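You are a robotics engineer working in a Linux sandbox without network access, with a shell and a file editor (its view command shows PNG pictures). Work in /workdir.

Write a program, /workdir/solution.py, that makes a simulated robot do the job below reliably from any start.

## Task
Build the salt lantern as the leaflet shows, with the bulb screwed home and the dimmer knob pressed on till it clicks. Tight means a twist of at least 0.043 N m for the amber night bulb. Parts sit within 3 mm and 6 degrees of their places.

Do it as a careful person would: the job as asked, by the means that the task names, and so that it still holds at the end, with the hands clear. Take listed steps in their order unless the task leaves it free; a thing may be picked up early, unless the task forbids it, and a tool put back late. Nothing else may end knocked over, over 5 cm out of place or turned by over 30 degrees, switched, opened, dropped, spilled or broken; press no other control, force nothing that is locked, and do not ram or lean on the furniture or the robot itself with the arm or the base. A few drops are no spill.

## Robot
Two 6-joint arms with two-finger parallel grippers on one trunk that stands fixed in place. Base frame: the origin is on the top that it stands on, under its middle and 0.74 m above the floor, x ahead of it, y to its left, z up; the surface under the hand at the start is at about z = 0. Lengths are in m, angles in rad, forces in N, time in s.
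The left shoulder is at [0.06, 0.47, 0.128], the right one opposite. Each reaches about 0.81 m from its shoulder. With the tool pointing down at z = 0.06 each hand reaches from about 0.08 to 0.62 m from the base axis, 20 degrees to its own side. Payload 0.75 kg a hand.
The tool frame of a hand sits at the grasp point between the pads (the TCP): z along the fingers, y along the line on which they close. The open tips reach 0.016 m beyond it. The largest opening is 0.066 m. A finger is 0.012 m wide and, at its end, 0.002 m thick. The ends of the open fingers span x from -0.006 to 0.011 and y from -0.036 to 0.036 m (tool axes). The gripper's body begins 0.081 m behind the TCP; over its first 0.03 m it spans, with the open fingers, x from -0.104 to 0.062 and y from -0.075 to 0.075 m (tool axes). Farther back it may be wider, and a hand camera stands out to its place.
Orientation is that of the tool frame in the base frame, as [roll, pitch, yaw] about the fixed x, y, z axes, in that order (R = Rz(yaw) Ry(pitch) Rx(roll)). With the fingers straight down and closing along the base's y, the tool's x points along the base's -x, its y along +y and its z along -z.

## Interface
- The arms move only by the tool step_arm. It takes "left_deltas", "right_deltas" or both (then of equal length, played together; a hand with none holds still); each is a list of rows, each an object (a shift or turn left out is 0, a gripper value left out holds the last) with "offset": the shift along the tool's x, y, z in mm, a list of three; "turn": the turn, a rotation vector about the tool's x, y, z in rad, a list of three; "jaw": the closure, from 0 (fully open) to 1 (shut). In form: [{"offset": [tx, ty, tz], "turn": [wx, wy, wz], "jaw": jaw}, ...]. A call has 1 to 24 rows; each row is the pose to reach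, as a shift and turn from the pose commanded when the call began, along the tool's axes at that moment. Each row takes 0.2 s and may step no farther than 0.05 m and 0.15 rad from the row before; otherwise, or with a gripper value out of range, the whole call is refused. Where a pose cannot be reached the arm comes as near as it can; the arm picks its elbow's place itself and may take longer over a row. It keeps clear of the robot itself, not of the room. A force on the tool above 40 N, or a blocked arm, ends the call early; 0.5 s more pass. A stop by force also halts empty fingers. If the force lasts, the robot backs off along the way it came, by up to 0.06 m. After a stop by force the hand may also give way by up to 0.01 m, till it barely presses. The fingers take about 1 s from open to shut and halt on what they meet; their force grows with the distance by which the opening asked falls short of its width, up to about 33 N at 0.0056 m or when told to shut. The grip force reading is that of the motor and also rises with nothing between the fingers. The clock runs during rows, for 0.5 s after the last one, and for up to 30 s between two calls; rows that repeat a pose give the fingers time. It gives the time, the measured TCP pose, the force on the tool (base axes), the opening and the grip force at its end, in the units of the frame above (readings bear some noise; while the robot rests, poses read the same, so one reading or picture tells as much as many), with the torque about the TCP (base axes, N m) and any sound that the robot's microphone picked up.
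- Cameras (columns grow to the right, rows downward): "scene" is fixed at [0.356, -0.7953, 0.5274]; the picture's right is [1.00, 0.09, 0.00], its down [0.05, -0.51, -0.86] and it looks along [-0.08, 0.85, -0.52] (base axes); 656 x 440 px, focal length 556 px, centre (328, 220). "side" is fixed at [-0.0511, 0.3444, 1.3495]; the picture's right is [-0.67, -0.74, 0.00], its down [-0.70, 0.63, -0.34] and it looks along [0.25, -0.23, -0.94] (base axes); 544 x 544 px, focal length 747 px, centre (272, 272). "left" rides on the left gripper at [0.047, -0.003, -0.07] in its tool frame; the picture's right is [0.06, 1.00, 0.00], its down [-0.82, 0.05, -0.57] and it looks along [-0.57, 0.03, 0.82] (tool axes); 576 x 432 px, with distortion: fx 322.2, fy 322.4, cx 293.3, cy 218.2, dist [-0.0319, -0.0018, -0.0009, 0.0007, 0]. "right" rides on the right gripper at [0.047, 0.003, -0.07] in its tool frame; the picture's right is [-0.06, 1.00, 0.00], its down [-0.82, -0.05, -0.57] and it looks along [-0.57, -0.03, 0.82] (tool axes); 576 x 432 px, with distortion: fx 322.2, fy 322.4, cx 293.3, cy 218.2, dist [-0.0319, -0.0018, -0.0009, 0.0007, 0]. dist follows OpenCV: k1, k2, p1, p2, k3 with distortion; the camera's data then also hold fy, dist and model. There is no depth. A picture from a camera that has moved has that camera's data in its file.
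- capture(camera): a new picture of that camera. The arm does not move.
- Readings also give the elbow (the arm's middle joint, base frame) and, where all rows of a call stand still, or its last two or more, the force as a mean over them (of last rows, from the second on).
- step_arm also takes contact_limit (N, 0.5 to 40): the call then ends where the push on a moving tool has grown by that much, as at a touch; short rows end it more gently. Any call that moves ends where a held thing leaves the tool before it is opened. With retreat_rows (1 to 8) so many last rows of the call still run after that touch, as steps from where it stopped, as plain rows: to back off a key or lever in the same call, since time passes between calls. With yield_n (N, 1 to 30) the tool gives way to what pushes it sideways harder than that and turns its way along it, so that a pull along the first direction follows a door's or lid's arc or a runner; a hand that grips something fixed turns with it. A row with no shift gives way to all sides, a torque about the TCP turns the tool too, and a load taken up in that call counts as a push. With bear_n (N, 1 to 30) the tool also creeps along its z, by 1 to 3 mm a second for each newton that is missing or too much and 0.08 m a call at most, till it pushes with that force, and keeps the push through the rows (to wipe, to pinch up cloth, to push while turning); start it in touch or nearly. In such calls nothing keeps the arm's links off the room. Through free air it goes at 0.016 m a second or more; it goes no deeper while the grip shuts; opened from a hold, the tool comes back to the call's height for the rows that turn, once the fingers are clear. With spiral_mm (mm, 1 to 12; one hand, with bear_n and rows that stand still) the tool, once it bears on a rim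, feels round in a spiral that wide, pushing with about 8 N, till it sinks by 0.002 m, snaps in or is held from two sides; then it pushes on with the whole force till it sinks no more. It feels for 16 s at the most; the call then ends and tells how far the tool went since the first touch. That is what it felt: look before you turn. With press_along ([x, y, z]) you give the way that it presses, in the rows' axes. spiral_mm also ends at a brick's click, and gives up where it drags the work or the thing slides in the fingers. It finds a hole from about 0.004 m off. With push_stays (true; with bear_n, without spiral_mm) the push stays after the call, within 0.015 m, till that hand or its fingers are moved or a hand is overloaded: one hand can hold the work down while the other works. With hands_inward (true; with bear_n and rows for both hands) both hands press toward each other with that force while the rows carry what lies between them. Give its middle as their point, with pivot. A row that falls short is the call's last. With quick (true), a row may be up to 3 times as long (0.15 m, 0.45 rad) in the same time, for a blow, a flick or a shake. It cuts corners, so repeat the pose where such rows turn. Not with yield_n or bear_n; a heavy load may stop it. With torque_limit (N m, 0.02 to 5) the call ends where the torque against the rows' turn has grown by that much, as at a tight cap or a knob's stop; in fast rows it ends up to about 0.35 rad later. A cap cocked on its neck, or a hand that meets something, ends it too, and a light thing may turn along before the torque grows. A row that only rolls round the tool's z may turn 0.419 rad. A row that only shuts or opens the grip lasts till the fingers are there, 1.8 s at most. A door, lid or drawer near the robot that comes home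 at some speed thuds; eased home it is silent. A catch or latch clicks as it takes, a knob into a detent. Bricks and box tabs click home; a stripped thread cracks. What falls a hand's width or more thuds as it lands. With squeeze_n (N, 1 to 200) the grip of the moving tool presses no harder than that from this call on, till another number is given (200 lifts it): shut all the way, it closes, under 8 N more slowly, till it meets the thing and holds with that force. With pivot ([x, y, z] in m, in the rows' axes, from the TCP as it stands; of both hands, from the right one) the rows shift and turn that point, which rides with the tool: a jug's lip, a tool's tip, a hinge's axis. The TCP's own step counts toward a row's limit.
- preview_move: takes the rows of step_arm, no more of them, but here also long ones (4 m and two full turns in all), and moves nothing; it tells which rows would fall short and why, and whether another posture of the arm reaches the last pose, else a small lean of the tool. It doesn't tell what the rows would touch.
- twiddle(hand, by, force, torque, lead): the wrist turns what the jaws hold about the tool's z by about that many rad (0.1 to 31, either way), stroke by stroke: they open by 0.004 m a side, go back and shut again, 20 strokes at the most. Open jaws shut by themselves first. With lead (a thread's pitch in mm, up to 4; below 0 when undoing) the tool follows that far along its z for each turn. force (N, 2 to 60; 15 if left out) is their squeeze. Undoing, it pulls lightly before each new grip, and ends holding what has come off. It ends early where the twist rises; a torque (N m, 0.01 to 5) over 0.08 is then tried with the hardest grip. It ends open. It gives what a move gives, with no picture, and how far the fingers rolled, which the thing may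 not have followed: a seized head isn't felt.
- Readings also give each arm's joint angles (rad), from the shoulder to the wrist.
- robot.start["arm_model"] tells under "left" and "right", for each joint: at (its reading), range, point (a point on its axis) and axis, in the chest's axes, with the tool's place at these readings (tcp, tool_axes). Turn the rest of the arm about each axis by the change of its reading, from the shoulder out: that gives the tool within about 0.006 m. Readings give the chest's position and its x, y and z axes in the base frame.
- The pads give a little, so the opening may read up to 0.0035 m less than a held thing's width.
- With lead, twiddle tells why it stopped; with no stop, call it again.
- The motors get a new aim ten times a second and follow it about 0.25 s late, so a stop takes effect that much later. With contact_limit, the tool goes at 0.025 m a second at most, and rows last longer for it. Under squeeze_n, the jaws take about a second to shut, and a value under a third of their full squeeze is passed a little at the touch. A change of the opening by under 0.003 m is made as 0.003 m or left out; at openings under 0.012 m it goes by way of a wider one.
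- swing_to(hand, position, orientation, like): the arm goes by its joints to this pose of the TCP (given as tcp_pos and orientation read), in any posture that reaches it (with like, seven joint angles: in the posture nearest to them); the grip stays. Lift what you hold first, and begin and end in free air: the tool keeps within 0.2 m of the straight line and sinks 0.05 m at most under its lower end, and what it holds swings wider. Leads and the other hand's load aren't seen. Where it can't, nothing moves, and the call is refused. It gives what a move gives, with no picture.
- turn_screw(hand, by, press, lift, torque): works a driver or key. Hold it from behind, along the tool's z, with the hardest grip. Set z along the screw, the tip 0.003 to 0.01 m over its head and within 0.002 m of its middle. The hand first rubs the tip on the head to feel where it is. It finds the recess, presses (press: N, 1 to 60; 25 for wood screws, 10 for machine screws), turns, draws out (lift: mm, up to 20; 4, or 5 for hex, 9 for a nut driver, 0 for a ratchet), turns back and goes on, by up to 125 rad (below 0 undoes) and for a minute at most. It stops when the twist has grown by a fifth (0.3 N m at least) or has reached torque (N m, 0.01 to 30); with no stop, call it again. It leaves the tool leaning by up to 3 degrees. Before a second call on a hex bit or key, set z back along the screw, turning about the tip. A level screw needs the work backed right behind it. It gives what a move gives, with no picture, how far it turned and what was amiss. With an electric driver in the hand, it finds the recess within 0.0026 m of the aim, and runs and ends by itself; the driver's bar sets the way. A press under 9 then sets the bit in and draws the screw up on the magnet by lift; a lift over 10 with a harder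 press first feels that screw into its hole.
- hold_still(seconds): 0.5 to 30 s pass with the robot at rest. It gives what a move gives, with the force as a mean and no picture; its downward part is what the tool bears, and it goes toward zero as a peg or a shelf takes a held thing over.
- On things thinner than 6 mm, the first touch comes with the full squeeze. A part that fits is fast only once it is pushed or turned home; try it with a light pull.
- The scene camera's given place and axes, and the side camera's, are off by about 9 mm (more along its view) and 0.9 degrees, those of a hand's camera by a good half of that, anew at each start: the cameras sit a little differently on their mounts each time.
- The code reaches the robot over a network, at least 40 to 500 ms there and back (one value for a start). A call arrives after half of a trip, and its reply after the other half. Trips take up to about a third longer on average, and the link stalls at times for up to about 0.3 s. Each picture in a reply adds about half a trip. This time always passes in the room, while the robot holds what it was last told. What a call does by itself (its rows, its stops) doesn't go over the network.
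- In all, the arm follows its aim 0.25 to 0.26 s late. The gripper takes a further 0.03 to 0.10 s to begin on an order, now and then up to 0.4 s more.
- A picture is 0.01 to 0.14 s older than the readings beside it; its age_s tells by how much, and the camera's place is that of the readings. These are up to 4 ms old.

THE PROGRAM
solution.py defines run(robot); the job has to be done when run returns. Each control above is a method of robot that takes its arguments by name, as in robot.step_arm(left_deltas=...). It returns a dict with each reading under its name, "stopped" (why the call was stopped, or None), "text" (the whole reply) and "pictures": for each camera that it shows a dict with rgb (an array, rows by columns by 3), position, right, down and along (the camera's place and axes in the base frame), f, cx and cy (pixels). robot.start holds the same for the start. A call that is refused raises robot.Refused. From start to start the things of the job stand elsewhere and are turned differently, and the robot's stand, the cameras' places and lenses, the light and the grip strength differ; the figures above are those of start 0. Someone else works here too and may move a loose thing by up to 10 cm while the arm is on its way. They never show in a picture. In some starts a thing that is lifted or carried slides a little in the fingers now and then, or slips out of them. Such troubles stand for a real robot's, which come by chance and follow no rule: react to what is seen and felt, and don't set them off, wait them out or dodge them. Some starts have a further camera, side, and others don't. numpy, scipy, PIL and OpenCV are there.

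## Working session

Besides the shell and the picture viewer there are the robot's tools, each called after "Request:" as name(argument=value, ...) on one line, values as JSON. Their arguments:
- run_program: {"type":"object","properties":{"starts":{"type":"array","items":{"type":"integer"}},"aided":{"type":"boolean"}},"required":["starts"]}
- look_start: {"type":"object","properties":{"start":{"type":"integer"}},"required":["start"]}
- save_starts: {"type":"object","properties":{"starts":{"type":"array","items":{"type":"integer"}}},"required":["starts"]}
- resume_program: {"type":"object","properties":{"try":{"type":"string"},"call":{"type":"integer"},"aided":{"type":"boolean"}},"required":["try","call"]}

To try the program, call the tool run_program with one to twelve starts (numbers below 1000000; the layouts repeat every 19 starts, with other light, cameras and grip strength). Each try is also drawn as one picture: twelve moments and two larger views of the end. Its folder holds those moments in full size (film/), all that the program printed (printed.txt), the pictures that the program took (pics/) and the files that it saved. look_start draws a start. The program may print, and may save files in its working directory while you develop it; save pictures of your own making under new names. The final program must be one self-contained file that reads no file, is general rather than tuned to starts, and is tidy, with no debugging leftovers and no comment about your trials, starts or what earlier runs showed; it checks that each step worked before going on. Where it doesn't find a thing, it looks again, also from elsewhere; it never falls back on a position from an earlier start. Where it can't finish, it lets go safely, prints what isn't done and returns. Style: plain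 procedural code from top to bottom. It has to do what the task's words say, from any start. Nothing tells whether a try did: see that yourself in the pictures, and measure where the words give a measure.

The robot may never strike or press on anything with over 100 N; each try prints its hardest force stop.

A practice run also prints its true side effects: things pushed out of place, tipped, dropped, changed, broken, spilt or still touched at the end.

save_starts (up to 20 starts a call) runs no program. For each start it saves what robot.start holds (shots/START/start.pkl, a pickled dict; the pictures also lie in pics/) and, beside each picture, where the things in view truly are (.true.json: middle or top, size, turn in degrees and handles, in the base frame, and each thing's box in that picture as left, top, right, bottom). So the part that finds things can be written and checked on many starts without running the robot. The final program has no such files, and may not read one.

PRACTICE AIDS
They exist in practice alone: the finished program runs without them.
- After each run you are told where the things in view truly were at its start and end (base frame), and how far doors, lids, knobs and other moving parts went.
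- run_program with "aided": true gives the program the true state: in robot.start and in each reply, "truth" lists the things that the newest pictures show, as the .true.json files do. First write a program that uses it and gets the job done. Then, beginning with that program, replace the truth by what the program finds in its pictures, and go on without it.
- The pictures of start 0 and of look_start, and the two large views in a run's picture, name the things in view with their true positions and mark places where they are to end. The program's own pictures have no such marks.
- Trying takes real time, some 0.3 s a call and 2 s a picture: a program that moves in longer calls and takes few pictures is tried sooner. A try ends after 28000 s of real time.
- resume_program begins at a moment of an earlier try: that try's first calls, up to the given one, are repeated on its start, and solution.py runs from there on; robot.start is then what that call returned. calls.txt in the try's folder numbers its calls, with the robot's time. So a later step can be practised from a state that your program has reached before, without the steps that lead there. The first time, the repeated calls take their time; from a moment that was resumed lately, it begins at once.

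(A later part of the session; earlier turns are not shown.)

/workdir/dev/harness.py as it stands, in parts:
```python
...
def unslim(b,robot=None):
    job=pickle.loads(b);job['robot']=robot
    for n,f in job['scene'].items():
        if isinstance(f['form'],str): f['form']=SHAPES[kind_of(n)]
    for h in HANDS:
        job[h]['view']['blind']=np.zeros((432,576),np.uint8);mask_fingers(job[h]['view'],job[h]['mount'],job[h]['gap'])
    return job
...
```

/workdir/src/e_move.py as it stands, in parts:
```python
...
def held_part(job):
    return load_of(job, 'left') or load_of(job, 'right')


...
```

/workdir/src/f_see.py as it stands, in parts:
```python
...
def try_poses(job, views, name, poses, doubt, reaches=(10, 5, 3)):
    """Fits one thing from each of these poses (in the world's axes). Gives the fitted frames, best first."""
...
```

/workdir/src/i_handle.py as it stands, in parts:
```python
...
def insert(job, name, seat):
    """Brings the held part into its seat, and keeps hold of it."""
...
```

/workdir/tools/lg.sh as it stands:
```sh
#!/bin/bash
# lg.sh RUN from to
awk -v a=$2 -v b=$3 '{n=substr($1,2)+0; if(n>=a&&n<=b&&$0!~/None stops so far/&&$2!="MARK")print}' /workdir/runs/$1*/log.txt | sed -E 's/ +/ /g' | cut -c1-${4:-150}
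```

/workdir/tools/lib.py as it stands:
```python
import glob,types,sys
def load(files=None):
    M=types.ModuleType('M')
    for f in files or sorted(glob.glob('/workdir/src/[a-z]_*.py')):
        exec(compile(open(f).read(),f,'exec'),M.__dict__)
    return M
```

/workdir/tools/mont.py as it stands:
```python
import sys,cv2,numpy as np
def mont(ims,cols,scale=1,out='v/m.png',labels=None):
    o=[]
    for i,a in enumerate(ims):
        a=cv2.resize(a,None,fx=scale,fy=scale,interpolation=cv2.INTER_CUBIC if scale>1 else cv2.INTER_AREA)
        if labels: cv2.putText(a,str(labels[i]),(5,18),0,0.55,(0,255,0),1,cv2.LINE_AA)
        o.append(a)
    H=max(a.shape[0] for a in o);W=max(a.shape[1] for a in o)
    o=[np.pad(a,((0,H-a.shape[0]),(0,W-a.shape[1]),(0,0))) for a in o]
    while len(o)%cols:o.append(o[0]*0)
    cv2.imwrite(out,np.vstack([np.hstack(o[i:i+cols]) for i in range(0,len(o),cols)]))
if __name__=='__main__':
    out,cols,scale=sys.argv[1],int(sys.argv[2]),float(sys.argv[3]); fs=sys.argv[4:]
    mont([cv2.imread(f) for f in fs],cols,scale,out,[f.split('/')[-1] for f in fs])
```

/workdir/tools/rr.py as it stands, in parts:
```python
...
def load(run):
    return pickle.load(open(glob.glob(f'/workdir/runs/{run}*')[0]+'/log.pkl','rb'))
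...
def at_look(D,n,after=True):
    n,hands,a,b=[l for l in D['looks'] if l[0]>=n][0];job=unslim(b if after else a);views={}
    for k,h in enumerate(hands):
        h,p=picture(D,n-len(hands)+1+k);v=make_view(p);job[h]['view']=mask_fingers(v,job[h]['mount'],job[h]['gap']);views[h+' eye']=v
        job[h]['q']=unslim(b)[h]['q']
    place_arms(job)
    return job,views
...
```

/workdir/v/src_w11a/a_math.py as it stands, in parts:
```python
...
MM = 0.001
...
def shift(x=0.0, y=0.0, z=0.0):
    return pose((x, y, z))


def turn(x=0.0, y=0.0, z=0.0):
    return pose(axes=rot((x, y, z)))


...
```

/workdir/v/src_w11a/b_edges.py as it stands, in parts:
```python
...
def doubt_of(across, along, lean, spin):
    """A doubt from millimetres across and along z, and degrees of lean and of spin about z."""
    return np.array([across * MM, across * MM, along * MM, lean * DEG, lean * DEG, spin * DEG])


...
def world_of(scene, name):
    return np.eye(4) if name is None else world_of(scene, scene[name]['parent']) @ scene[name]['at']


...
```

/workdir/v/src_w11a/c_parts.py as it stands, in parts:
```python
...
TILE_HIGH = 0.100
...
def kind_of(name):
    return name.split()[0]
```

```bash
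cd /workdir && cat src/j_steps.py; cat tools/build.py
```

```text
# ---------------------------------------------------------------- the steps

COUNT = {'knob': 1, 'reflector': 1, 'bulb': 1, 'post': 4, 'tile': 4, 'roof': 1, 'dome': 1}
TIGHT = 0.065
PITCH = 2.8
STROKE = 3.2


def open_seats(job, kind):
    return [k for k in range(COUNT[kind]) if (kind, k) not in job['built']]


def world_seats(job, kind, k):
    """A seat's equal poses in the world's axes, and the height from which a part is brought down to it."""
    seats, entry = seats_of(kind, k)
    return world_of(job['scene'], 'plinth') @ seats, entry + 0.012


def find_again(job, name):
    """Searches for a thing that is gone, beginning where it was last seen. It may have been moved, or have fallen."""
    if not is_lost(job, name):
        return True
    fallen = name not in job['scene']
    last = (job['last seen'].get(name, job['scene']['board']['at']) if fallen else world_of(job['scene'], name))[:3, 3]
    if fallen or kind_of(name) in BOXES:
        return find_fallen(job, name, last) or (name in LOOSE and find_things(job, [name]))
    return find_things(job, [name], last) or (name in LOOSE and find_fallen(job, name, last))


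def make_room(job, name):
    """Moves a loose part that lies close to this one to a free place; tells whether there was one."""
    def middle(part):
        return apply(world_of(job['scene'], part), SHAPES[kind_of(part)]['solids'][0, :3])

    near = [(np.linalg.norm(middle(other) - middle(name)), other) for other in LOOSE
            if other != name and is_known(job, other) and other not in job['built'].values()]
    for distance, other in sorted(near):
        ways = ways_to_take(job, other) if distance < 0.08 else []
        if ways:
            park(job, OTHER[ways[0][1]])
            pick_up(job, other, *ways[0][1:])
            lift(job, ways[0][1], 0.03)
            look(job, ways[0][1])
            set_aside(job, other)
            return True
    return False


def take_part(job, kind):
    """Takes up the next part: for the open seat that is hardest to reach, the one that suits it best. Fallen parts come
    first, and last those that could not be taken before."""
    if kind == 'bulb' and kind in job['scene']:
        job['scene'][kind]['missing'] = True
    names = [name for name in PARTS if kind_of(name) == kind and name not in job['built'].values()]
    names = [name for name in names if find_again(job, name)]
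    demand(names, f'the {kind} is not to be found')
    names = [name for name in names if name not in job['put off']] or names
    names = [name for name in names if job['scene'][name].get('fallen')] or names
    plans = [min([(*plan_grip(job, name, *world_seats(job, kind, k)), name, k) for name in names], key=lambda plan: plan[0])
             for k in open_seats(job, kind)]
    cost, hand, hold, name, k = max(plans, key=lambda plan: plan[0])
    if cost > 6:
        relay = plan_relay(job, name, *world_seats(job, kind, k))
        cost, hand, hold = min((cost, hand, hold), relay, key=lambda plan: plan[0])
    if cost > 25 and make_room(job, name):
        raise Setback(f'another part lay in the way of the {kind}')
    if hand:
        park(job, OTHER[hand])
        pick_up(job, name, hand, hold)
    elif kind == 'tile' and abs(world_of(job['scene'], name)[2, 0]) > 0.5:
        hand = raise_tile(job, name)
    else:
        forget(job, name)
        job['put off'].append(name)
        raise Setback(f'the {kind} seems to lie where the hands cannot take it')
    job['meant for'] = k
    lift(job, hand, 0.03)
    look(job, hand)
    return name


def seat_for(job, name):
    """The number and pose of an open seat that the held part can be brought to with the present grip, or None."""
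    kind = kind_of(name)
    if kind == 'bulb' and job['scene'][name]['at'][2, 2] > -np.cos(7 * DEG):
        return None
    options = [(*plan_seat(job, name, *world_seats(job, kind, k)), k) for k in open_seats(job, kind)]
    cost, i, k = min(options, key=lambda option: option[0] - 3 * (option[2] == job['meant for']))
    return (k, seats_of(kind, k)[0][i]) if cost < 8 else None


def turn_bulb(job, hand, angle):
    """Turns the bulb between the fingers by this angle at most; tells whether the twist rose."""
    reply = take_in(job, job['robot'].twiddle(hand=hand, by=angle, force=SQUEEZE['bulb'], torque=TIGHT,
                                              lead=PITCH * np.sign(angle)))
    lose_aim(job, hand)
    return 'twist' in str(reply['stopped'])


def off_home(job, name, seat):
    """How far a part that was let go is from its seat: sideways, above, and in lean."""
    off = six_of(inv(seat) @ job['scene'][name]['at'])
    return np.linalg.norm(off[:2]), off[2], np.linalg.norm(off[3:5])


def build_in(job, kind):
    """Brings one part of this kind to its seat. The bulb gets its first turn."""
    scene = job['scene']
    if held_part(job) and kind_of(held_part(job)) != kind:
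        set_aside(job, held_part(job))
    name = held_part(job) or take_part(job, kind)
    for _ in range(3):
        if not seat_for(job, name):
            hand_over(job, name, *world_seats(job, kind, job['meant for']))
    demand(seat_for(job, name), f'no grip was found that suits the {kind}')
    (k, seat), hand = seat_for(job, name), scene[name]['parent']
    insert(job, name, seat)
    if kind == 'bulb':
        park(job, OTHER[hand])
        turn_bulb(job, hand, 2 * np.pi)
    let_go(job, name, seat @ shift(z=0.005 * (kind == 'bulb')))
    job['built'][kind, k] = name
    look(job, hand, OTHER[hand])
    aside, above, lean = off_home(job, name, seat)
    unseen = scene[name]['missing'] or (kind == 'dome' and scene[name]['support'] < 0.7)
    if unseen or aside > 0.004 or above > (0.011 if kind == 'bulb' else 0.004) or lean > 6 * DEG:
        unbuild(job, name)
        raise Setback(f'the {kind} is not home')


def come_over(job, name, point, aims, costs, gap):
    """Brings the hand that suits best over a point of a part and looks at it; gives that hand and the best of the aims
    (tool poses from the point)."""
    tools, options = pose(apply(world_of(job['scene'], name), point)) @ aims, []
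    for hand in HANDS:
        way = np.abs(joints_to(job, hand, tools) - job[hand]['q']).sum(1)
        totals, solids = costs + reach_cost(job, hand, tools, 0.03) + 0.3 * way, fixed_obstacles(job, hand, name)
        options.append((*cheapest_clear(job, hand, tools, totals, 0.03, solids, hand_balls(gap)), hand))
    _, i, hand = min(options, key=lambda option: option[0])
    demand(i is not None and park(job, OTHER[hand]), f'the {name} is out of reach')
    set_jaw(job, hand, gap, squeeze_n=200)
    demand(travel(job, hand, joints_to(job, hand, shift(z=0.02 + gap / 2) @ tools[i])), f'there is no way to the {name}')
    try:
        eye_up(job, name, hand)
    except Setback:
        unbuild(job, name)
        raise
    return hand, aims[i]


def press_knob(job):
    """Presses the knob with the shut fingertips, ever harder, till it clicks."""
    tilts = np.repeat([0, -12, 12, -24, 24], len(ROUND)) * DEG
    aims = np.tile(ROUND, (5, 1, 1)) @ pose(axes=DOWN @ spun(tilts, 1)) @ pose(-TIP)
    hand, aim = come_over(job, 'knob', 0.016 * UP, aims, 8 * tilts ** 2, 0.0)
    target = pose(apply(world_of(job['scene'], 'knob'), 0.016 * UP)) @ aim
    slide(job, hand, shift(z=0.004) @ target, 0.004)
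    steer(job, hand, target, TIP)
    slide(job, hand, shift(z=-0.002) @ target, 0.0015, free=False)
    for _ in range(8):
        if job['clicked'] or job['reply'][hand + '_force'][2] > 31 or not bear_down(job, hand, 5, TIP):
            break
    lift(job, hand, 0.03)
    demand(job['clicked'], 'the knob did not click')


def roll_wrist(job, hand, angle, sink=0.0, **options):
    """Rolls the hand with its last joint till that reads this angle, and lets it sink so far meanwhile."""
    arm = job[hand]
    step = np.r_[(joints_to(job, hand, shift(z=-sink) @ true_tool(job, hand)) - arm['q'])[:5], angle - arm['q'][5]]
    return send(job, hand, np.linspace(arm['aim'], arm['aim'] + step, int(abs(step[5]) / 0.14) + 2)[1:], **options)


def run_bulb_down(job, hand, height):
    """Turns the loose bulb in strokes of the wrist, till it is nearly this much lower."""
    sink = PITCH * MM * STROKE / (2 * np.pi)
    for _ in range(min(3, int((height - 0.001) / sink))):
        roll_wrist(job, hand, -STROKE / 2)
        set_jaw(job, hand, 0.0, squeeze_n=SQUEEZE['bulb'])
        send(job, hand, [job[hand]['aim']] * 2)
        is_loose = roll_wrist(job, hand, STROKE / 2, sink, torque_limit=1.5 * TIGHT)
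        set_jaw(job, hand, OPENING['bulb'])
        if not is_loose:
            break
    roll_wrist(job, hand, -STROKE / 2)


def tighten_bulb(job):
    """Screws the bulb down till the twist has risen twice running, and looks whether it is home. If it jammed before,
    it is first turned back."""
    scene, seat = job['scene'], seats_of('bulb')[0][0]
    hand, aim = come_over(job, 'bulb', 0.041 * UP, ROUND @ pose(PAD[2] * UP, DOWN), 0.0, OPENING['bulb'])
    target = pose(apply(world_of(scene, 'plinth'), (scene['bulb']['at'][2, 3] + 0.041) * UP)) @ aim
    slide(job, hand, shift(z=0.01) @ target, 0.005)
    slide(job, hand, target, 0.003)
    steer(job, hand, target, PAD * UP, 0.5 * MM)
    if job['jammed']:
        turn_bulb(job, hand, -3.0)
    else:
        run_bulb_down(job, hand, off_home(job, 'bulb', seat)[1])
    risen = turn_bulb(job, hand, 5.0) and turn_bulb(job, hand, 1.5) and true_tool(job, hand)[2, 3] > target[2, 3] - 0.022
    put(job, 'bulb', seat, doubt_of(0.5, 3, 0.5, 0), 'plinth', doubt_of(0.3, 0.3, 0.3, 0))
    draw_back(job, hand, OPENING['bulb'], 0.04)
    spots = apply(world_of(scene, 'bulb'), np.outer((0.015, 0.04, 0.06), UP))
    go_to_look(job, OTHER[hand], spots, (0.2, 0.25), np.array([30, 40]) * DEG)
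    eye_up(job, 'bulb', OTHER[hand], hand)
    job['tight'] = risen and off_home(job, 'bulb', seat)[1] < 0.002
    job['jammed'] = risen and not job['tight']
    demand(job['tight'], 'the bulb is not screwed home')


def check_built(job):
    """Looks from other sides for the built-in parts that a picture missed; one that stays unseen is built in anew."""
    for name in missed_parts(job):
        f, avoid = job['scene'][name], []
        f['doubt'] = doubt_of(1.5, 2, 1, 1)
        spots = apply(world_of(job['scene'], name), f['form']['edges'][::12, :3])
        hand = 'right' if spots[:, 1].mean() < 0.05 else 'left'
        hand = OTHER[hand] if load_of(job, hand) else hand
        for _ in range(3):
            if f['missing'] and park(job, OTHER[hand]):
                go_to_look(job, hand, spots, (0.24, 0.29), np.array([45, 60, 35]) * DEG, avoid=avoid)
                look(job, hand)
                avoid.append(world_of(job['scene'], hand + ' eye')[:3, 3])
        if f['missing']:
            print(f'A {kind_of(name)} has left its place.')
            unbuild(job, name)


def whats_left(job):
    """The steps that are not done, in the leaflet's order."""
    steps = []
    for kind in COUNT:
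        steps += [kind] * len(open_seats(job, kind))
        steps += ['pressing the knob'] * (kind == 'knob' and not job['clicked'])
        steps += ['tightening the bulb'] * (kind == 'bulb' and not job['tight'])
    return steps


def do_step(job, step):
    demand(find_again(job, 'plinth'), 'the plinth is not to be found')
    if step == 'pressing the knob':
        press_knob(job)
    elif step == 'tightening the bulb':
        tighten_bulb(job)
    else:
        build_in(job, step)


def attempt(job, action, *arguments):
    """Tells whether an action went through."""
    try:
        action(job, *arguments)
    except (Setback, job['robot'].Refused) as setback:
        print(f'Setback: {setback}.')
        return False
    return True


def run(robot):
    job = new_job(robot)
    setbacks = 0 if attempt(job, survey) else np.inf
    while whats_left(job) and setbacks < 9:
        setbacks = 0 if attempt(job, do_step, whats_left(job)[0]) else setbacks + 1
        attempt(job, check_built)
        held = held_part(job)
        if held and (setbacks == 9 or (setbacks % 3 == 0 and kind_of(held) != 'tile')):
            attempt(job, set_aside, held)
    for hand in HANDS:
        attempt(job, park, hand)
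    print('Not done: ' + ', '.join(whats_left(job)) + '.' if whats_left(job) else 'The lantern is built.')
import sys,glob
parts=[open(f).read().rstrip('\n') for f in sorted(glob.glob('/workdir/src/[a-z]_*.py'))]
if len(sys.argv)>1: parts+=[open(f'/workdir/dev/{n}.py').read() for n in ['harness','common']+sys.argv[1:]]
open('/workdir/solution.py','w').write('\n\n\n'.join(parts)+'\n')
compile(open('/workdir/solution.py').read(),'solution.py','exec')
```

```bash
cd /workdir && cat tools/rr.py; cat tools/ed.py; cat dev/harness.py dev/common.py dev/full.py dev/res.py dev/lay.py; cat src/c_parts.py
```

```text
"""offline access to a harness run"""
import sys;sys.path.insert(0,'/workdir/tools')
import lib,glob,pickle,cv2,numpy as np
from mont import mont
import dbg
M=lib.load(sorted(glob.glob('/workdir/src/[a-z]_*.py'))+['/workdir/dev/harness.py']);globals().update({k:v for k,v in M.__dict__.items() if k[0]!='_'})
def load(run):
    return pickle.load(open(glob.glob(f'/workdir/runs/{run}*')[0]+'/log.pkl','rb'))
def picture(D,n):
    c=[c for c in D['calls'] if c[0]==n][0];(h,p),=c[3]['pictures'].items()
    return h,{**p,'rgb':cv2.imdecode(p['png'],1)}
def at_look(D,n,after=True):
    n,hands,a,b=[l for l in D['looks'] if l[0]>=n][0];job=unslim(b if after else a);views={}
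    for k,h in enumerate(hands):
        h,p=picture(D,n-len(hands)+1+k);v=make_view(p);job[h]['view']=mask_fingers(v,job[h]['mount'],job[h]['gap']);views[h+' eye']=v
        job[h]['q']=unslim(b)[h]['q']
    place_arms(job)
    return job,views
def show(run,ns,cols=2,scale=1.3,crop=None,dots=True,out='v/a.png'):
    D=load(run);ims=[];lab=[]
    for n in ns or [l[0] for l in D['looks']]:
        job,views=at_look(D,n)
        for e,v in views.items():
            a=dbg.draw(M,job['scene'] if dots else {e:frame(np.eye(4))},e,v,scale)
            if crop: a=a[int(crop[1]*scale):int(crop[3]*scale),int(crop[0]*scale):int(crop[2]*scale)]
            ims.append(a);lab.append(f'{n} {e}')
    mont(ims,cols,1,out,lab)
if __name__=='__main__':
    import argparse;p=argparse.ArgumentParser();p.add_argument('run');p.add_argument('ns',type=int,nargs='*');p.add_argument('-c',type=int,default=2);p.add_argument('-s',type=float,default=1.2);p.add_argument('-x',type=int,nargs=4);p.add_argument('-n',action='store_true');a=p.parse_args()
    show(a.run,a.ns,a.c,a.s,a.x,not a.n)
def sub(path,a,b):
    s=open(path).read();assert s.count(a)==1,(path,a[:60],s.count(a));open(path,'w').write(s.replace(a,b))
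def func(path,name,new):
    """replace top-level def (or remove if new is empty)"""
    import re
    s=open(path).read();m=re.search(r'^def '+name+r'\(.*?(?=^\S|\Z)',s,re.S|re.M) if False else None
    lines=s.split('\n');i=[k for k,l in enumerate(lines) if l.startswith(f'def {name}(')];assert len(i)==1,(path,name,i);i=i[0];j=i+1
    while j<len(lines) and(lines[j]=='' or lines[j][0]==' '): j+=1
    out=lines[:i]+(new.strip('\n').split('\n')+['',''] if new.strip() else [])+lines[j:]
    open(path,'w').write('\n'.join(out).rstrip('\n')+'\n')
import pickle,time,traceback,copy,os,sys
np.set_printoptions(precision=1,suppress=True,linewidth=200)
DEV={'n':0,'calls':[],'looks':[],'marks':{},'log':[],'t0':time.time()}
SIX=np.array([1e3,1e3,1e3,1/DEG,1/DEG,1/DEG])
def log(*a):
    DEV['log'].append(f"[{DEV['n']}] "+' '.join(f'{x:.2f}' if isinstance(x,(float,np.floating)) else str(x) for x in a))
def slim(job):
    j={k:v for k,v in job.items() if k not in('robot','reply')}
    for h in HANDS: j[h]={**j[h],'view':{k:v for k,v in j[h]['view'].items() if k in('focal','centre','dist')}}
    j['scene']={n:{**f,'form':'kit' if f['form'] is SHAPES.get(kind_of(n),0) else f['form']} for n,f in j['scene'].items()}
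    return pickle.dumps(j)
def unslim(b,robot=None):
    job=pickle.loads(b);job['robot']=robot
    for n,f in job['scene'].items():
        if isinstance(f['form'],str): f['form']=SHAPES[kind_of(n)]
    for h in HANDS:
        job[h]['view']['blind']=np.zeros((432,576),np.uint8);mask_fingers(job[h]['view'],job[h]['mount'],job[h]['gap'])
    return job
class Proxy:
    def __init__(s,r): s.r=r;s.start=r.start;s.Refused=r.Refused
    def __getattr__(s,name):
        def call(**kw):
            try: out=getattr(s.r,name)(**kw)
            except s.Refused as e: log('REFUSED',name,e);raise
            DEV['n']+=1
            keep={k:v for k,v in out.items() if k!='pictures'};keep['pictures']={c:{k:v for k,v in p.items() if k!='rgb'} for c,p in out.get('pictures',{}).items()}
            for c,p in out.get('pictures',{}).items(): keep['pictures'][c]['png']=cv2.imencode('.png',np.asarray(p['rgb']),[cv2.IMWRITE_PNG_COMPRESSION,1])[1]
            DEV['calls'].append((DEV['n'],name,kw,keep))
            if out.get('truth'): DEV['truth']=out['truth']
            if name!='capture':
                extra=[l for l in out['text'].split('\n') if not l.startswith(('time:','left_','right_','chest ','left joints allow','right joints allow','stops so far','head pan')) and l.strip()]
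                if extra or out['stopped']: log('SAYS',name,out['stopped'],' | '.join(extra)[:400])
            return out
        return call
def mark(job,label):
    DEV['marks'][label]=(DEV['n'],slim(job));log('MARK',label,'cpu',time.process_time(),'wall',time.time()-DEV['t0'])
def resume(robot,run,label):
    n,b=pickle.load(open(f'/workdir/runs/{run}/marks.pkl','rb'))[label];job=unslim(b,robot);DEV['n']=n
    job['reply']=robot.start;job.setdefault('put off',[])
    return job
_look=look
def look(job,*hands):
    before=slim(job);views=_look(job,*hands);DEV['looks'].append((DEV['n'],hands,before,slim(job)))
    job['located']=all(job[h]['located'] for h in hands);log('look',hands,[job[h]['located'] for h in hands],' '.join(f"{n.replace(' ','')}:{f['support']:.2f}/{f['count']}" for n,f in job['scene'].items() if f.get('count',0)>=12 and(f['support']<0.8 or n in('board','plinth') or f['parent'] in HANDS)))
    return views
_correct=correct_fix
def correct_fix(job,hand,seen,spread):
    d=six_of(inv(over_board(job['fix'],hand,job[hand]['q']))@seen)*SIX;ok=_correct(job,hand,seen,spread)
    if not ok or DEV.get('verbose'): log('fix',hand,ok,d.round(2).tolist())
    return ok
_run=globals().get('run')
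def run(robot):
    try: (globals().get('experiment') or _run)(Proxy(robot))
    except SystemExit: pass
    except Exception: log(traceback.format_exc());print(traceback.format_exc()[-700:])
    finally:
        log('END cpu',time.process_time())
        open('log.txt','w').write('\n'.join(DEV['log'])+'\n');pickle.dump(DEV['marks'],open('marks.pkl','wb'))
        pickle.dump({k:DEV[k] for k in('calls','looks')},open('log.pkl','wb'))
def say_truth(word):
    log('   truth',[(t['centre'],t['yaw'],t['tilt']) for t in DEV.get('truth',[]) if word in t['name']])
def state(job,hand):
    r=job['reply']
    return f"F {np.array(r.get(hand+'_mean force',r[hand+'_force']))} gap {job[hand]['gap']*1e3:.1f}"
def tilt_of(G): return np.degrees(np.arctan2(np.hypot(G[0,2],G[1,2]),-G[2,2]))*np.sign(G[2,0])
def slip_of(f): return six_of(pose(-PAD)@f['at']@inv(f['gripped'])@pose(PAD))*SIX
def wrapped(fn):
    old=globals()[fn.__name__]
    return lambda *a,**kw:fn(old,*a,**kw)
def spy(fn): globals()[fn.__name__]=wrapped(fn);return globals()[fn.__name__]
@spy
def look(old,job,*hands):
    v=old(job,*hands);name=load_of(job,hands[0])
    if job['located']: DEV['log'].pop()
    if name:
        f=job['scene'][name];log('   look  off',off_seat(job,name,DEV['aimed'])*SIX if 'aimed' in DEV and len(hands)>1 else '','slip',slip_of(f),f"{f['support']:.2f}/{f['count']}")
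    return v
@spy
def carry(old,job,name,poses,*a,**kw):
    r=old(job,name,poses,*a,**kw);DEV['aimed']=poses[-1]
    log('   carry off',off_seat(job,name,poses[-1])*SIX,state(job,job['scene'][name]['parent']));return r
@spy
def enter(old,job,name,seat,toward,aside):
    ok=old(job,name,seat,toward,aside);log('ENTER',name,ok,depth_in(job,name,seat)*1e3);return ok
@spy
def pick_up(old,job,name,hand,hold):
    log('PICK',name,hand,f'tilt {tilt_of(hold):.0f} z {apply(hold,PAD)[2]*1e3:.0f}');old(job,name,hand,hold)
    log('   got',six_of(job['scene'][name]['at']@hold)[:3]*1e3,state(job,hand))
@spy
def eye_up(old,job,name,*hands):
    a=world_of(job['scene'],name)
    try: return old(job,name,*hands)
    finally:
        f=job['scene'][name];d=six_of(inv(a)@world_of(job['scene'],name))*SIX
        if name!='plinth' or f['support']<.72: log('   eye',name,d,f"{f['support']:.2f}/{f['count']}")
@spy
def insert(old,job,name,seat):
    mark(job,name+' held');old(job,name,seat);mark(job,name+' in')
@spy
def bear_down(old,job,hand,*a):
    r=old(job,hand,*a);log('   press',state(job,hand));return r
@spy
def do_step(old,job,step):
    DEV['steps']=DEV.get('steps',0)+1;mark(job,f"step {DEV['steps']}");before=set(job['built'].values())
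    if step==DEV.get('stop'): raise SystemExit
    try: old(job,step)
    except Setback as e: log('SETBACK',step,e);raise
    for (kind,k),n in job['built'].items():
        if n not in before: f=job['scene'][n];log('BUILT',n,k,min((six_of(inv(s)@f['at'])*SIX for s in seats_of(kind,k)[0]),key=lambda d:abs(d[5])),f"{f['support']:.2f}/{f['count']}")
def go_on(job,limit=4):
    n=0
    while whats_left(job) and n<limit:
        try: do_step(job,whats_left(job)[0]);n=0
        except Setback as e: print('Setback:',e);n+=1
@spy
def set_aside(old,job,name):
    log('ASIDE',name)
    try: old(job,name)
    except Setback as e: log('SETBACK aside',e);raise
@spy
def tighten_bulb(old,job):
    try: old(job)
    finally: log('   bulb',np.array(off_home(job,'bulb',seats_of('bulb')[0][0]))*(1e3,1e3,1/DEG));say_truth('bulb')
@spy
def note_part(old,job,name,f):
    old(job,name,f);log('FOUND',name,world_of(job['scene'],name)[:3,3]*1e3,f"{f['support']:.2f}/{f['count']}")
@spy
def check_built(old,job):
    m=missed_parts(job)
    old(job)
    if m: log('CHECKED',m,[(n in job['built'].values(),round(job['scene'][n]['support'],2),job['scene'][n]['count']) for n in m])
def experiment(robot):
    job=resume(robot,RUN,LABEL)
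    globals()['new_job']=lambda r:job;globals()['survey']=lambda j:None
    _run(robot)
def lay_tile(job,x,y,yaw,level=0.0):
    """practice only: takes the next tile and lets it topple so that its middle ends near x,y"""
    name=held_part(job) or take_part(job,'tile');hand=job['scene'][name]['parent'];best=None
    for extra in np.arange(0,360,15)*DEG:
      for tip in (18*DEG,-18*DEG):
        at=flat(x,y,level+0.008,yaw*DEG+extra)@shift(-0.05*np.sign(tip))@turn(y=tip)
        tool=at@inv(job['scene'][name]['at']);q=joints_to(job,hand,tool)
        c=strain_of(q)+strain_of(joints_to(job,hand,tool@shift(z=-0.06)))+0.3*abs(wrap(extra,np.pi))
        if clearances(job,hand,q,fixed_obstacles(job,hand,name),hand_balls(0.04))[0]<0.01: continue
        if best is None or c<best[0]: best=(c,tool)
    demand(best is not None and np.isfinite(best[0]),'cannot lay');tool=best[1];log('lay',hand,best[0])
    travel(job,hand,joints_to(job,hand,shift(z=0.03)@tool));slide(job,hand,tool,0.005)
    forget(job,name);job['last seen'][name]=flat(x,y,0.0);draw_back(job,hand,0.03,0.07);lift(job,hand,0.06)
    return name,hand
def true_tile(job,c,hand):
    job['robot'].capture(camera=hand);a=list(DEV['truth']);job['robot'].capture(camera='scene')
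    t=min([t for t in a+DEV['truth'] if 'tile' in t['name'] and t['centre'][2]<0.045] or [None],key=lambda t:t and np.linalg.norm(np.array(t['centre'])[:2]-c[:2]))
    log('TILE',t and (np.array(t['centre'])*1e3,t['yaw'],t['tilt']));return t

def snap(job,label):
    job['robot'].capture(camera='scene')
    log('   SNAP',label,[(np.round(np.array(t['centre'])*1e3).astype(int).tolist(),t['yaw'],t['tilt']) for t in DEV['truth'] if 'tile' in t['name'] and abs(t['centre'][2]-.056)>.0015],*[(apply(true_tool(job,h),TIP)*1e3,state(job,h)) for h in HANDS if true_tool(job,h)[2,3]<0.14])
@spy
def plan_raising(old,job,name):
    c,k,g=old(job,name);side=edges_of(world_of(job['scene'],name))[k][0]
    log('PLAN tile at',apply(world_of(job['scene'],name),(0,0,.05))*1e3,'cost',c,side[:3,3]*1e3,yaw_of(side)/DEG,'->',g is not None and (g[:3,3]*1e3,round(yaw_of(g)/DEG)));snap(job,'plan');return c,k,g
@spy
def come_to_edge(old,job,name,k,hand,gap,hold):
    r=old(job,name,k,hand,gap,hold);log('EDGE',hand,gap,six_of(inv(levelled(r[0])@hold)@true_tool(job,hand))*SIX);return r
@spy
def tip_up(old,job,name,k):
    DEV['tipping']=1
    try: return old(job,name,k)
    finally: DEV['tipping']=0;snap(job,'tipped')
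@spy
def tipping(old,side,across,roll,tilt):
    DEV['tilt']=(roll/DEG,tilt/DEG);return old(side,across,roll,tilt)
@spy
def send(old,job,hand,aims,*a,**kw):
    r=old(job,hand,aims,*a,**kw)
    if DEV.get('tipping') and true_tool(job,hand)[2,3]<0.14: snap(job,f"send {len(aims)} {r} {np.round(DEV['tilt'])}")
    return r
# ---------------------------------------------------------------- the kit
# The board's axes: x away from the robot, origin under the mat's middle. The plinth's origin is the foot of its
# socket. Every other part has its origin in the middle of its underside and stands along z as it is built in.

CORNERS = ((1, -1), (1, 1), (-1, 1), (-1, -1))
MAT_TOP = 0.006
RACK_TOP = 0.021
PLINTH_HIGH = 0.030
POST_REACH = 0.054
HOLE_DEEP = 0.014
POST_HIGH = 0.116
TILE_HIGH = 0.100
ROOF_HIGH = 0.012
SOCKET_HIGH = 0.026
SHAFT_AT = -0.096
SHAFT_HIGH = 0.0075
STAND_AT = (-0.080, -0.145)
POSTS_AT = [(0.050 + 0.035 * a, -0.185 + 0.035 * b) for a, b in CORNERS]
TILES_AT = [(x, 0.175) for x in (-0.075, -0.025, 0.025, 0.075)]
ROOF_AT = (-0.020, 0.335, 0.020)


def board_shape():
    blocks = [(0.050, -0.185, 0.120, 0.120), (*STAND_AT, 0.040, 0.040), (0.0, 0.175, 0.190, 0.120)]
    return shape([pit(rectangle(0, 0, 0.280, 0.840), MAT_TOP), circle(*STAND_AT, RACK_TOP, 0.0073, 12)]
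                 + [prism(rectangle(*b), MAT_TOP, RACK_TOP, 4 * MM, False) for b in blocks]
                 + [pit(rectangle(*at, 0.0294, 0.0294), RACK_TOP, 4 * MM) for at in POSTS_AT],
                 [block(*b, 0, RACK_TOP) for b in blocks] + [block(0, 0, 0.280, 0.840, 0, MAT_TOP)])


def plinth_shape():
    slab = (0, -0.018, 0.164, 0.200)
    return shape([prism(rectangle(*slab), -PLINTH_HIGH, 0, 4 * MM, False), circle(0, 0, SOCKET_HIGH, 0.0073, 16)]
                 + [pit(rectangle(a * POST_REACH, b * POST_REACH, 0.0272, 0.0272), 0) for a, b in CORNERS],
                 [block(*slab, -PLINTH_HIGH, 0), rod(0, 0, 0.0102, 0, SOCKET_HIGH),
                  rod(0, SHAFT_AT, 0.0027, 0, SHAFT_HIGH)],
                 [lathe(0, 0, [(0.0102, 0), (0.0102, SOCKET_HIGH)], 3 * MM),
                  lathe(0, SHAFT_AT, [(0.0027, 0), (0.0027, SHAFT_HIGH)])])


def post_shape():
    """Its grooves open to -x and +y."""
    w, near, far, deep, top = 0.013, -0.0045, 0.0089, 0.005, POST_HIGH
    outline = [(-w, -w), (w, -w), (w, w), (far, w), (far, w - deep), (near, w - deep), (near, w),
               (-w, w), (-w, -near), (deep - w, -near), (deep - w, -far), (-w, -far)]
    return shape([prism(outline, 0, top, 2.7 * MM)],
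                 [block(deep / 2, -deep / 2, 2 * w - deep, 2 * w - deep, 0, top),
                  block((near - w) / 2, (w - near) / 2, w + near, w + near, 0, top),
                  block((w + far) / 2, 0, w - far, 2 * w, 0, top), block(0, -(w + far) / 2, 2 * w, w - far, 0, top),
                  rod(0, 0, 0.004, top, top + 0.010)],
                 [lathe(0, 0, [(0.004, top), (0.004, top + 0.010)], 2.6 * MM)])


def tile_shape():
    return shape([prism(rectangle(0, 0, 0.012, 0.090), 0, TILE_HIGH, 3 * MM)],
                 [block(0, 0, 0.011, 0.089, 0.0005, TILE_HIGH - 0.0005)], rounding=0.0015)


def roof_shape():
    return shape([prism(rectangle(0, 0, 0.146, 0.146), 0, ROOF_HIGH, 4 * MM), circle(0, 0, ROOF_HIGH, 0.0216, 30)]
                 + [circle(a * POST_REACH, b * POST_REACH, ROOF_HIGH, 0.0046, 10) for a, b in CORNERS],
                 [block(0, 0, 0.146, 0.146, 0, ROOF_HIGH)])


def leaflet_shape(wide=0.210):
    """It leans back from its lower edge, which runs along y. Its last picture is a dark oblong."""
    back, high = 0.180, 0.268
    slope, face = unit((back, 0, high)), unit((-high, 0, back))
    edges = []
    for outline in (rectangle(0, 0.1614, 2 * wide, 0.3228), rectangle(-0.1485, 0.0643, 0.086, 0.1025)):
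        ring = [(0, y, 0) + up * slope for y, up in outline]
        edges += [edge(a, b, face, face) for a, b in zip(ring, ring[1:] + ring[:1])]
    return shape(edges, [block(back * (1 + s) / 2, 0, back * (1 - s), 2 * wide, high * (s - 1 / 12), high * s)
                         for s in np.arange(1, 12) / 12])


def knob_shape():
    return shape([circle(0, 0, 0.016, 0.0116, 30), circle(0, 0, 0, 0.003, 8, -UP)], [rod(0, 0, 0.0127, 0, 0.015)],
                 [lathe(0, 0, MM * np.array([(12.4, 0.5), (12.9, 1.5), (12.9, 14.6), (11.6, 16)]))])


def reflector_shape():
    return shape([circle(0, 0, 0.012, 0.022, 36), circle(0, 0, 0.004, 0.011, 22), circle(0, 0, 0, 0.011, 22, -UP)],
                 [rod(0, 0, 0.026, 0, 0.004)],
                 [lathe(0, 0, [(0.026, 0), (0.026, 0.012)], 2.5 * MM)])


BULB_GLASS = MM * np.array([(10.5, 14.2), (13.1, 22), (13.1, 46.8), (11.2, 54), (7.1, 58), (1.3, 60)])
END_FOR_END = shift(z=0.074) @ turn(x=np.pi)
TILE_OVER = shift(z=TILE_HIGH) @ turn(x=np.pi)


def bulb_shape():
    return shape([], [rod(0, 0, 0.010, 0.015, 0.054), rod(0, 0, 0.0124, 0.022, 0.047), rod(0, 0, 0.0055, 0, 0.059)],
                 [lathe(0, 0, BULB_GLASS, 1.7 * MM), lathe(0, 0, MM * np.array([(3, 0), (6.5, 2), (6.5, 20)]), 2.2 * MM)])


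def dome_shape():
    """It has a spigot under its body."""
    body = MM * np.array([(26.85, 8.1), (26.95, 12), (26.95, 20), (25.95, 24), (24.9, 28), (22.3, 32), (19.8, 35),
                          (16.5, 38), (12.8, 40), (0, 43)])
    return shape([], [rod(0, 0, 0.0258, 0.008, 0.022), rod(0, 0, 0.019, 0.008, 0.034), rod(0, 0, 0.010, 0.008, 0.040),
                      rod(0, 0, 0.020, 0, 0.008)],
                 [lathe(0, 0, body), lathe(0, 0, [(0.0201, 0), (0.0201, 0.011)], 3 * MM)])


SHAPES = {'board': board_shape(), 'plinth': plinth_shape(), 'post': post_shape(), 'tile': tile_shape(),
          'roof': roof_shape(), 'leaflet': leaflet_shape(), 'knob': knob_shape(), 'reflector': reflector_shape(),
          'bulb': bulb_shape(), 'dome': dome_shape()}


PARTS = ['knob', 'reflector', 'bulb', 'roof', 'dome'] + [f'{kind} {k}' for kind in ('post', 'tile') for k in range(4)]


def kind_of(name):
    return name.split()[0]
```

```bash
cd /workdir && ls runs/037_start116 | head -20; bash tools/lg.sh 037_start116 478 560 170 | head -120
```

```text
calls.txt
film
film.png
log.pkl
log.txt
marks.pkl
pics
printed.txt
solution.py
[482] carry off [-0.5 0.8 0.4 0.3 -0.1 -0.2] F [-1.9 -4.9 -4.5] gap 11.2
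[483] carry off [-0.2 0. -1.4 0.1 0.1 -0.1] F [-1.5 -6.2 -4.8] gap 11.2
[485] look off [-0.8 3.5 -0.5 0.8 0.2 0.1] slip [-1.1 0.1 -2.9 0.1 -1.9 0. ] 0.52/114
[486] carry off [ -0.6 1.4 -10.6 0.7 0.8 0.3] F [ 0.7 5.4 -0.6] gap 11.2
[487] carry off [ 0.6 0.8 -1.9 -0. -0.1 0.1] F [-1.7 -6.4 -4.1] gap 11.2
[489] look off [ 0.6 1.2 -1.8 0.3 -0.1 0.1] slip [-1. 0.2 -2.9 0. -2.2 -0. ] 0.49/117
[490] carry off [ 0.5 -1. 7.2 -0.5 -0.5 -0. ] F [-1.3 -4. 1.4] gap 11.2
[492] look off [ 0.5 -2.3 7.2 -1.6 -0.6 -0.1] slip [-1.2 0.1 -3. 0. -1. 0.1] 0.54/122
[492] ENTER tile 2 False -0.43
[495] look off [ 0.5 -0.3 19.6 -0.3 -0.3 -0.3] slip [-1.3 0.1 -2.8 -0. -2. 0. ] 0.47/115
[496] carry off [-0.9 -0.7 -4.3 0.3 0.7 -0.1] F [ 1.7 6.6 -0.1] gap 11.2
[497] carry off [-0.1 -0.2 0. -0. 0. 0.2] F [-1.7 -5.8 -4.1] gap 11.2
[499] look off [-0.1 -0.5 0.3 -0.1 0.1 0.2] slip [-0.9 0.1 -3. -0. -1.9 0. ] 0.54/114
[500] carry off [ 0.1 -0.6 7.5 -0.5 -0.7 0.2] F [-1. -1.6 2. ] gap 11.2
[502] look off [ 0.4 -2.1 7.5 -1.8 -0.8 0.2] slip [-1.1 0.1 -3.1 0. -0.6 0.1] 0.52/122
[502] ENTER tile 2 False -0.90
[505] look off [ 0. 0.1 19. -0.5 -0.7 0.1] slip [-1. 0.1 -3. -0.1 -2. 0. ] 0.48/113
[506] carry off [-0.3 0. -2.3 0.1 0.3 -0.2] F [1.4 7.4 0.2] gap 11.2
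[507] carry off [ 0.6 0.4 0.9 -0. -0.2 0. ] F [-1.6 -5.8 -3.6] gap 11.2
[509] look off [ 0.8 0. 1.3 -0.1 -0.1 -0. ] slip [-0.5 0.1 -3.2 -0.1 -1.9 0. ] 0.47/114
[510] carry off [ 0.2 -1.4 7.8 -0.7 -0.5 0.2] F [-1.2 -3.7 1.1] gap 11.2
[512] look off [ 0. -2.7 7.1 -2.2 -0.7 0.3] slip [-1.3 0. -3.1 -0. -0.5 0.1] 0.50/122
[512] ENTER tile 2 False -0.76
[515] look off [ 0.5 -1.5 17.5 -1.8 -0.4 0.4] slip [-1.3 0. -3.1 -0. -0.5 0.1] 0.45/114
[516] carry off [-0.5 -0.1 -1. -0.1 -0. -0.1] F [1.2 7.3 0.1] gap 11.2
[517] carry off [-0.4 -0.4 1.5 -0.1 -0.4 -0. ] F [-1.5 -5.3 -4.1] gap 11.2
[519] look off [-0.6 0.9 1.6 1. -0.2 -0.1] slip [-1.1 0. -2.9 -0.1 -1.5 0. ] 0.52/114
[520] carry off [ 0.7 -1.2 7.2 -0.7 -0.4 -0.2] F [-1.4 -3.7 0.1] gap 11.2
[522] look off [ 0.7 -2. 7.2 -1.3 -0.5 -0.1] slip [-1.3 0. -2.9 -0.1 -0.9 0.1] 0.52/122
[522] ENTER tile 2 False -0.16
[525] look off [ 1. -1.2 20.4 -1. -0.4 -0.1] slip [-1.4 0. -2.9 -0.1 -1.2 0.1] 0.51/115
[526] carry off [-0.3 0.1 -0.1 -0.1 0.2 0.1] F [ 1.5 4.7 -1.2] gap 11.2
[527] carry off [-0.1 -0.7 1.3 -0.1 -0.2 -0.1] F [-0.9 -4.6 -3.9] gap 11.2
[529] look off [-0.1 -0.5 1.8 0.4 -0.2 -0.1] slip [-0.6 0. -3.2 -0.1 -1.7 0. ] 0.50/114
[530] carry off [ 1.5 -1. 7.4 -0.7 -0.5 0.3] F [-2.2 -5.2 0.7] gap 11.2
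[532] look off [ 1.5 -3.7 6.8 -3.3 -0.6 0.2] slip [-1.9 0. -3. -0. 0.8 0.2] 0.50/122
[532] ENTER tile 2 False -1.28
[535] look off [ 1.6 -0.8 19.6 -0.8 -0.3 0.1] slip [-0.8 0. -3.1 -0.2 -1.5 0.1] 0.47/113
[536] carry off [ 0.6 -0.4 0.1 0.1 -0.1 -0.1] F [ 2.4 7.4 -0.2] gap 11.2
[537] carry off [ 0.3 0.9 0.7 -0.1 -0.1 0.1] F [-0.8 -3. -2.6] gap 11.2
[539] look off [ 0.2 0.4 1.1 0.2 -0. 0.1] slip [-0.2 0.1 -3.3 -0.2 -1.9 0. ] 0.49/114
[540] carry off [ 1. -1.2 7.9 -0.8 -0.6 0.1] F [-0.9 -1.2 2.7] gap 11.2
[542] look off [ 0.7 -1.3 7.4 -1.4 -0.7 0. ] slip [-0.7 0. -3.2 -0.1 -1.3 0.1] 0.48/120
[542] ENTER tile 2 False -0.48
[545] look off [ 1. -0.2 19.9 -0.6 -0.5 0. ] slip [-0.6 0. -3.1 -0.1 -2. 0.1] 0.50/113
[545] SETBACK tile the tile does not go in
[550] carry off [-0.6 1.2 -1.3 0.2 0. 0.4] F [-0.2 -3.6 -3. ] gap 11.2
[551] carry off [-0.5 0. -1.3 0.2 -0. -0.1] F [-1.7 -5. -4.7] gap 11.2
[553] look off [-0.2 -0.5 -1.3 -0.3 -0. -0.1] slip [-0.5 -0. -3.3 -0.1 -1.5 0.1] 0.59/125
[554] carry off [ 0.6 -1.4 7.7 -0.9 -0.4 0. ] F [-1.6 -4.3 1.4] gap 11.2
[556] look off [ 0.6 -1.7 7.9 -1.2 -0.4 0. ] slip [-0.4 -0. -3.4 -0.1 -1.3 0.1] 0.68/152
[556] ENTER tile 2 False -0.77
[559] look off [ 0.3 -0.4 18. -0.7 -0.1 -0.1] slip [-1.2 -0.1 -2.9 -0.1 -1.4 0.2] 0.62/138
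[560] carry off [-1.4 -0. -2.6 0.4 0.7 -0.2] F [ 2.4 7.6 -0.8] gap 11.2
```

```bash
cd /workdir && cp -r src v/src_w12a && cat > tools/t_turn.py <<'EOF'
import sys;sys.path.insert(0,'/workdir/tools')
from rr import *
import time
Q=shift(z=TILE_HIGH/2)@turn(x=np.pi/2)@shift(z=-TILE_HIGH/2)
for run in sys.argv[1:]:
    D=load(run);k=0
    for l in D['looks']:
        if len(l[1])<2: continue
        job=unslim(l[3]);name=held_part(job)
        if not name or kind_of(name)!='tile': continue
        k+=1
        if k%4!=1: continue
        job,views=at_look(D,l[0]);t=time.time()
        at=world_of(job['scene'],name)
        offs=[shift(0,y*MM,z*MM) for y,z in ((0,0),(5,5),(5,-5),(-5,5),(-5,-5))]
        same,other=(try_poses(job,views,name,[e@o for o in offs],doubt_of(2,3,2,2),(10,6,3))[0] for e in (at,at@Q))
        print(run,l[0],name,f"same {same['support']:.2f}/{same['count']} other {other['support']:.2f}/{other['count']}",round(time.time()-t,1))
        if k>30: break
EOF
(python3 tools/t_turn.py 037_start116 > v/o1.txt & python3 tools/t_turn.py 037_start112 037_start113 > v/o2.txt & python3 tools/t_turn.py 037_start114 037_start115 > v/o3.txt & python3 tools/t_turn.py 037_start118 037_start119 > v/o4.txt; wait); cat v/o1.txt v/o2.txt v/o3.txt v/o4.txt
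```

```text
037_start116 356 tile 1 same 0.86/139 other 0.66/116 0.7
037_start116 393 tile 0 same 0.83/158 other 0.57/134 0.6
037_start116 431 tile 3 same 0.83/166 other 0.51/168 0.7
037_start116 485 tile 2 same 0.53/114 other 0.94/104 0.7
037_start116 499 tile 2 same 0.52/114 other 0.90/103 0.6
037_start116 512 tile 2 same 0.57/120 other 0.88/113 0.7
037_start116 525 tile 2 same 0.52/116 other 0.92/100 0.6
037_start116 539 tile 2 same 0.52/114 other 0.92/102 0.7
037_start116 556 tile 2 same 0.69/150 other 0.91/146 0.6
037_start112 346 tile 0 same 0.84/155 other 0.64/141 0.8
037_start112 382 tile 1 same 0.87/128 other 0.67/115 0.6
037_start112 417 tile 2 same 0.90/149 other 0.63/139 0.7
037_start112 451 tile 3 same 0.86/152 other 0.64/169 0.7
037_start113 367 tile 0 same 0.98/127 other 0.73/132 0.8
037_start113 402 tile 3 same 0.91/120 other 0.72/120 0.6
037_start113 438 tile 2 same 0.93/137 other 0.68/142 0.7
037_start113 472 tile 1 same 0.88/128 other 0.63/131 0.7
037_start114 339 tile 0 same 0.88/130 other 0.60/134 0.7
037_start114 375 tile 1 same 0.81/158 other 0.56/156 0.7
037_start114 410 tile 2 same 0.95/146 other 0.64/153 0.7
037_start114 444 tile 3 same 0.89/112 other 0.62/118 0.7
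037_start115 337 tile 0 same 0.82/165 other 0.68/157 0.6
037_start115 372 tile 1 same 0.95/112 other 0.74/86 0.7
037_start115 408 tile 2 same 0.88/130 other 0.61/137 0.7
037_start115 445 tile 3 same 0.83/60 other 0.80/41 0.7
037_start118 354 tile 0 same 0.90/133 other 0.62/133 0.7
037_start118 390 tile 1 same 0.89/161 other 0.60/152 0.7
037_start118 425 tile 3 same 0.94/130 other 0.64/130 0.7
037_start118 463 tile 2 same 0.88/104 other 0.61/100 0.7
037_start119 329 tile 1 same 0.94/121 other 0.55/101 0.6
037_start119 342 tile 1 same 0.75/114 other 0.54/93 0.6
037_start119 377 tile 0 same 0.91/135 other 0.67/117 0.7
037_start119 412 tile 2 same 0.91/127 other 0.65/110 0.7
037_start119 451 tile 3 same 0.88/103 other 0.58/107 0.4
```

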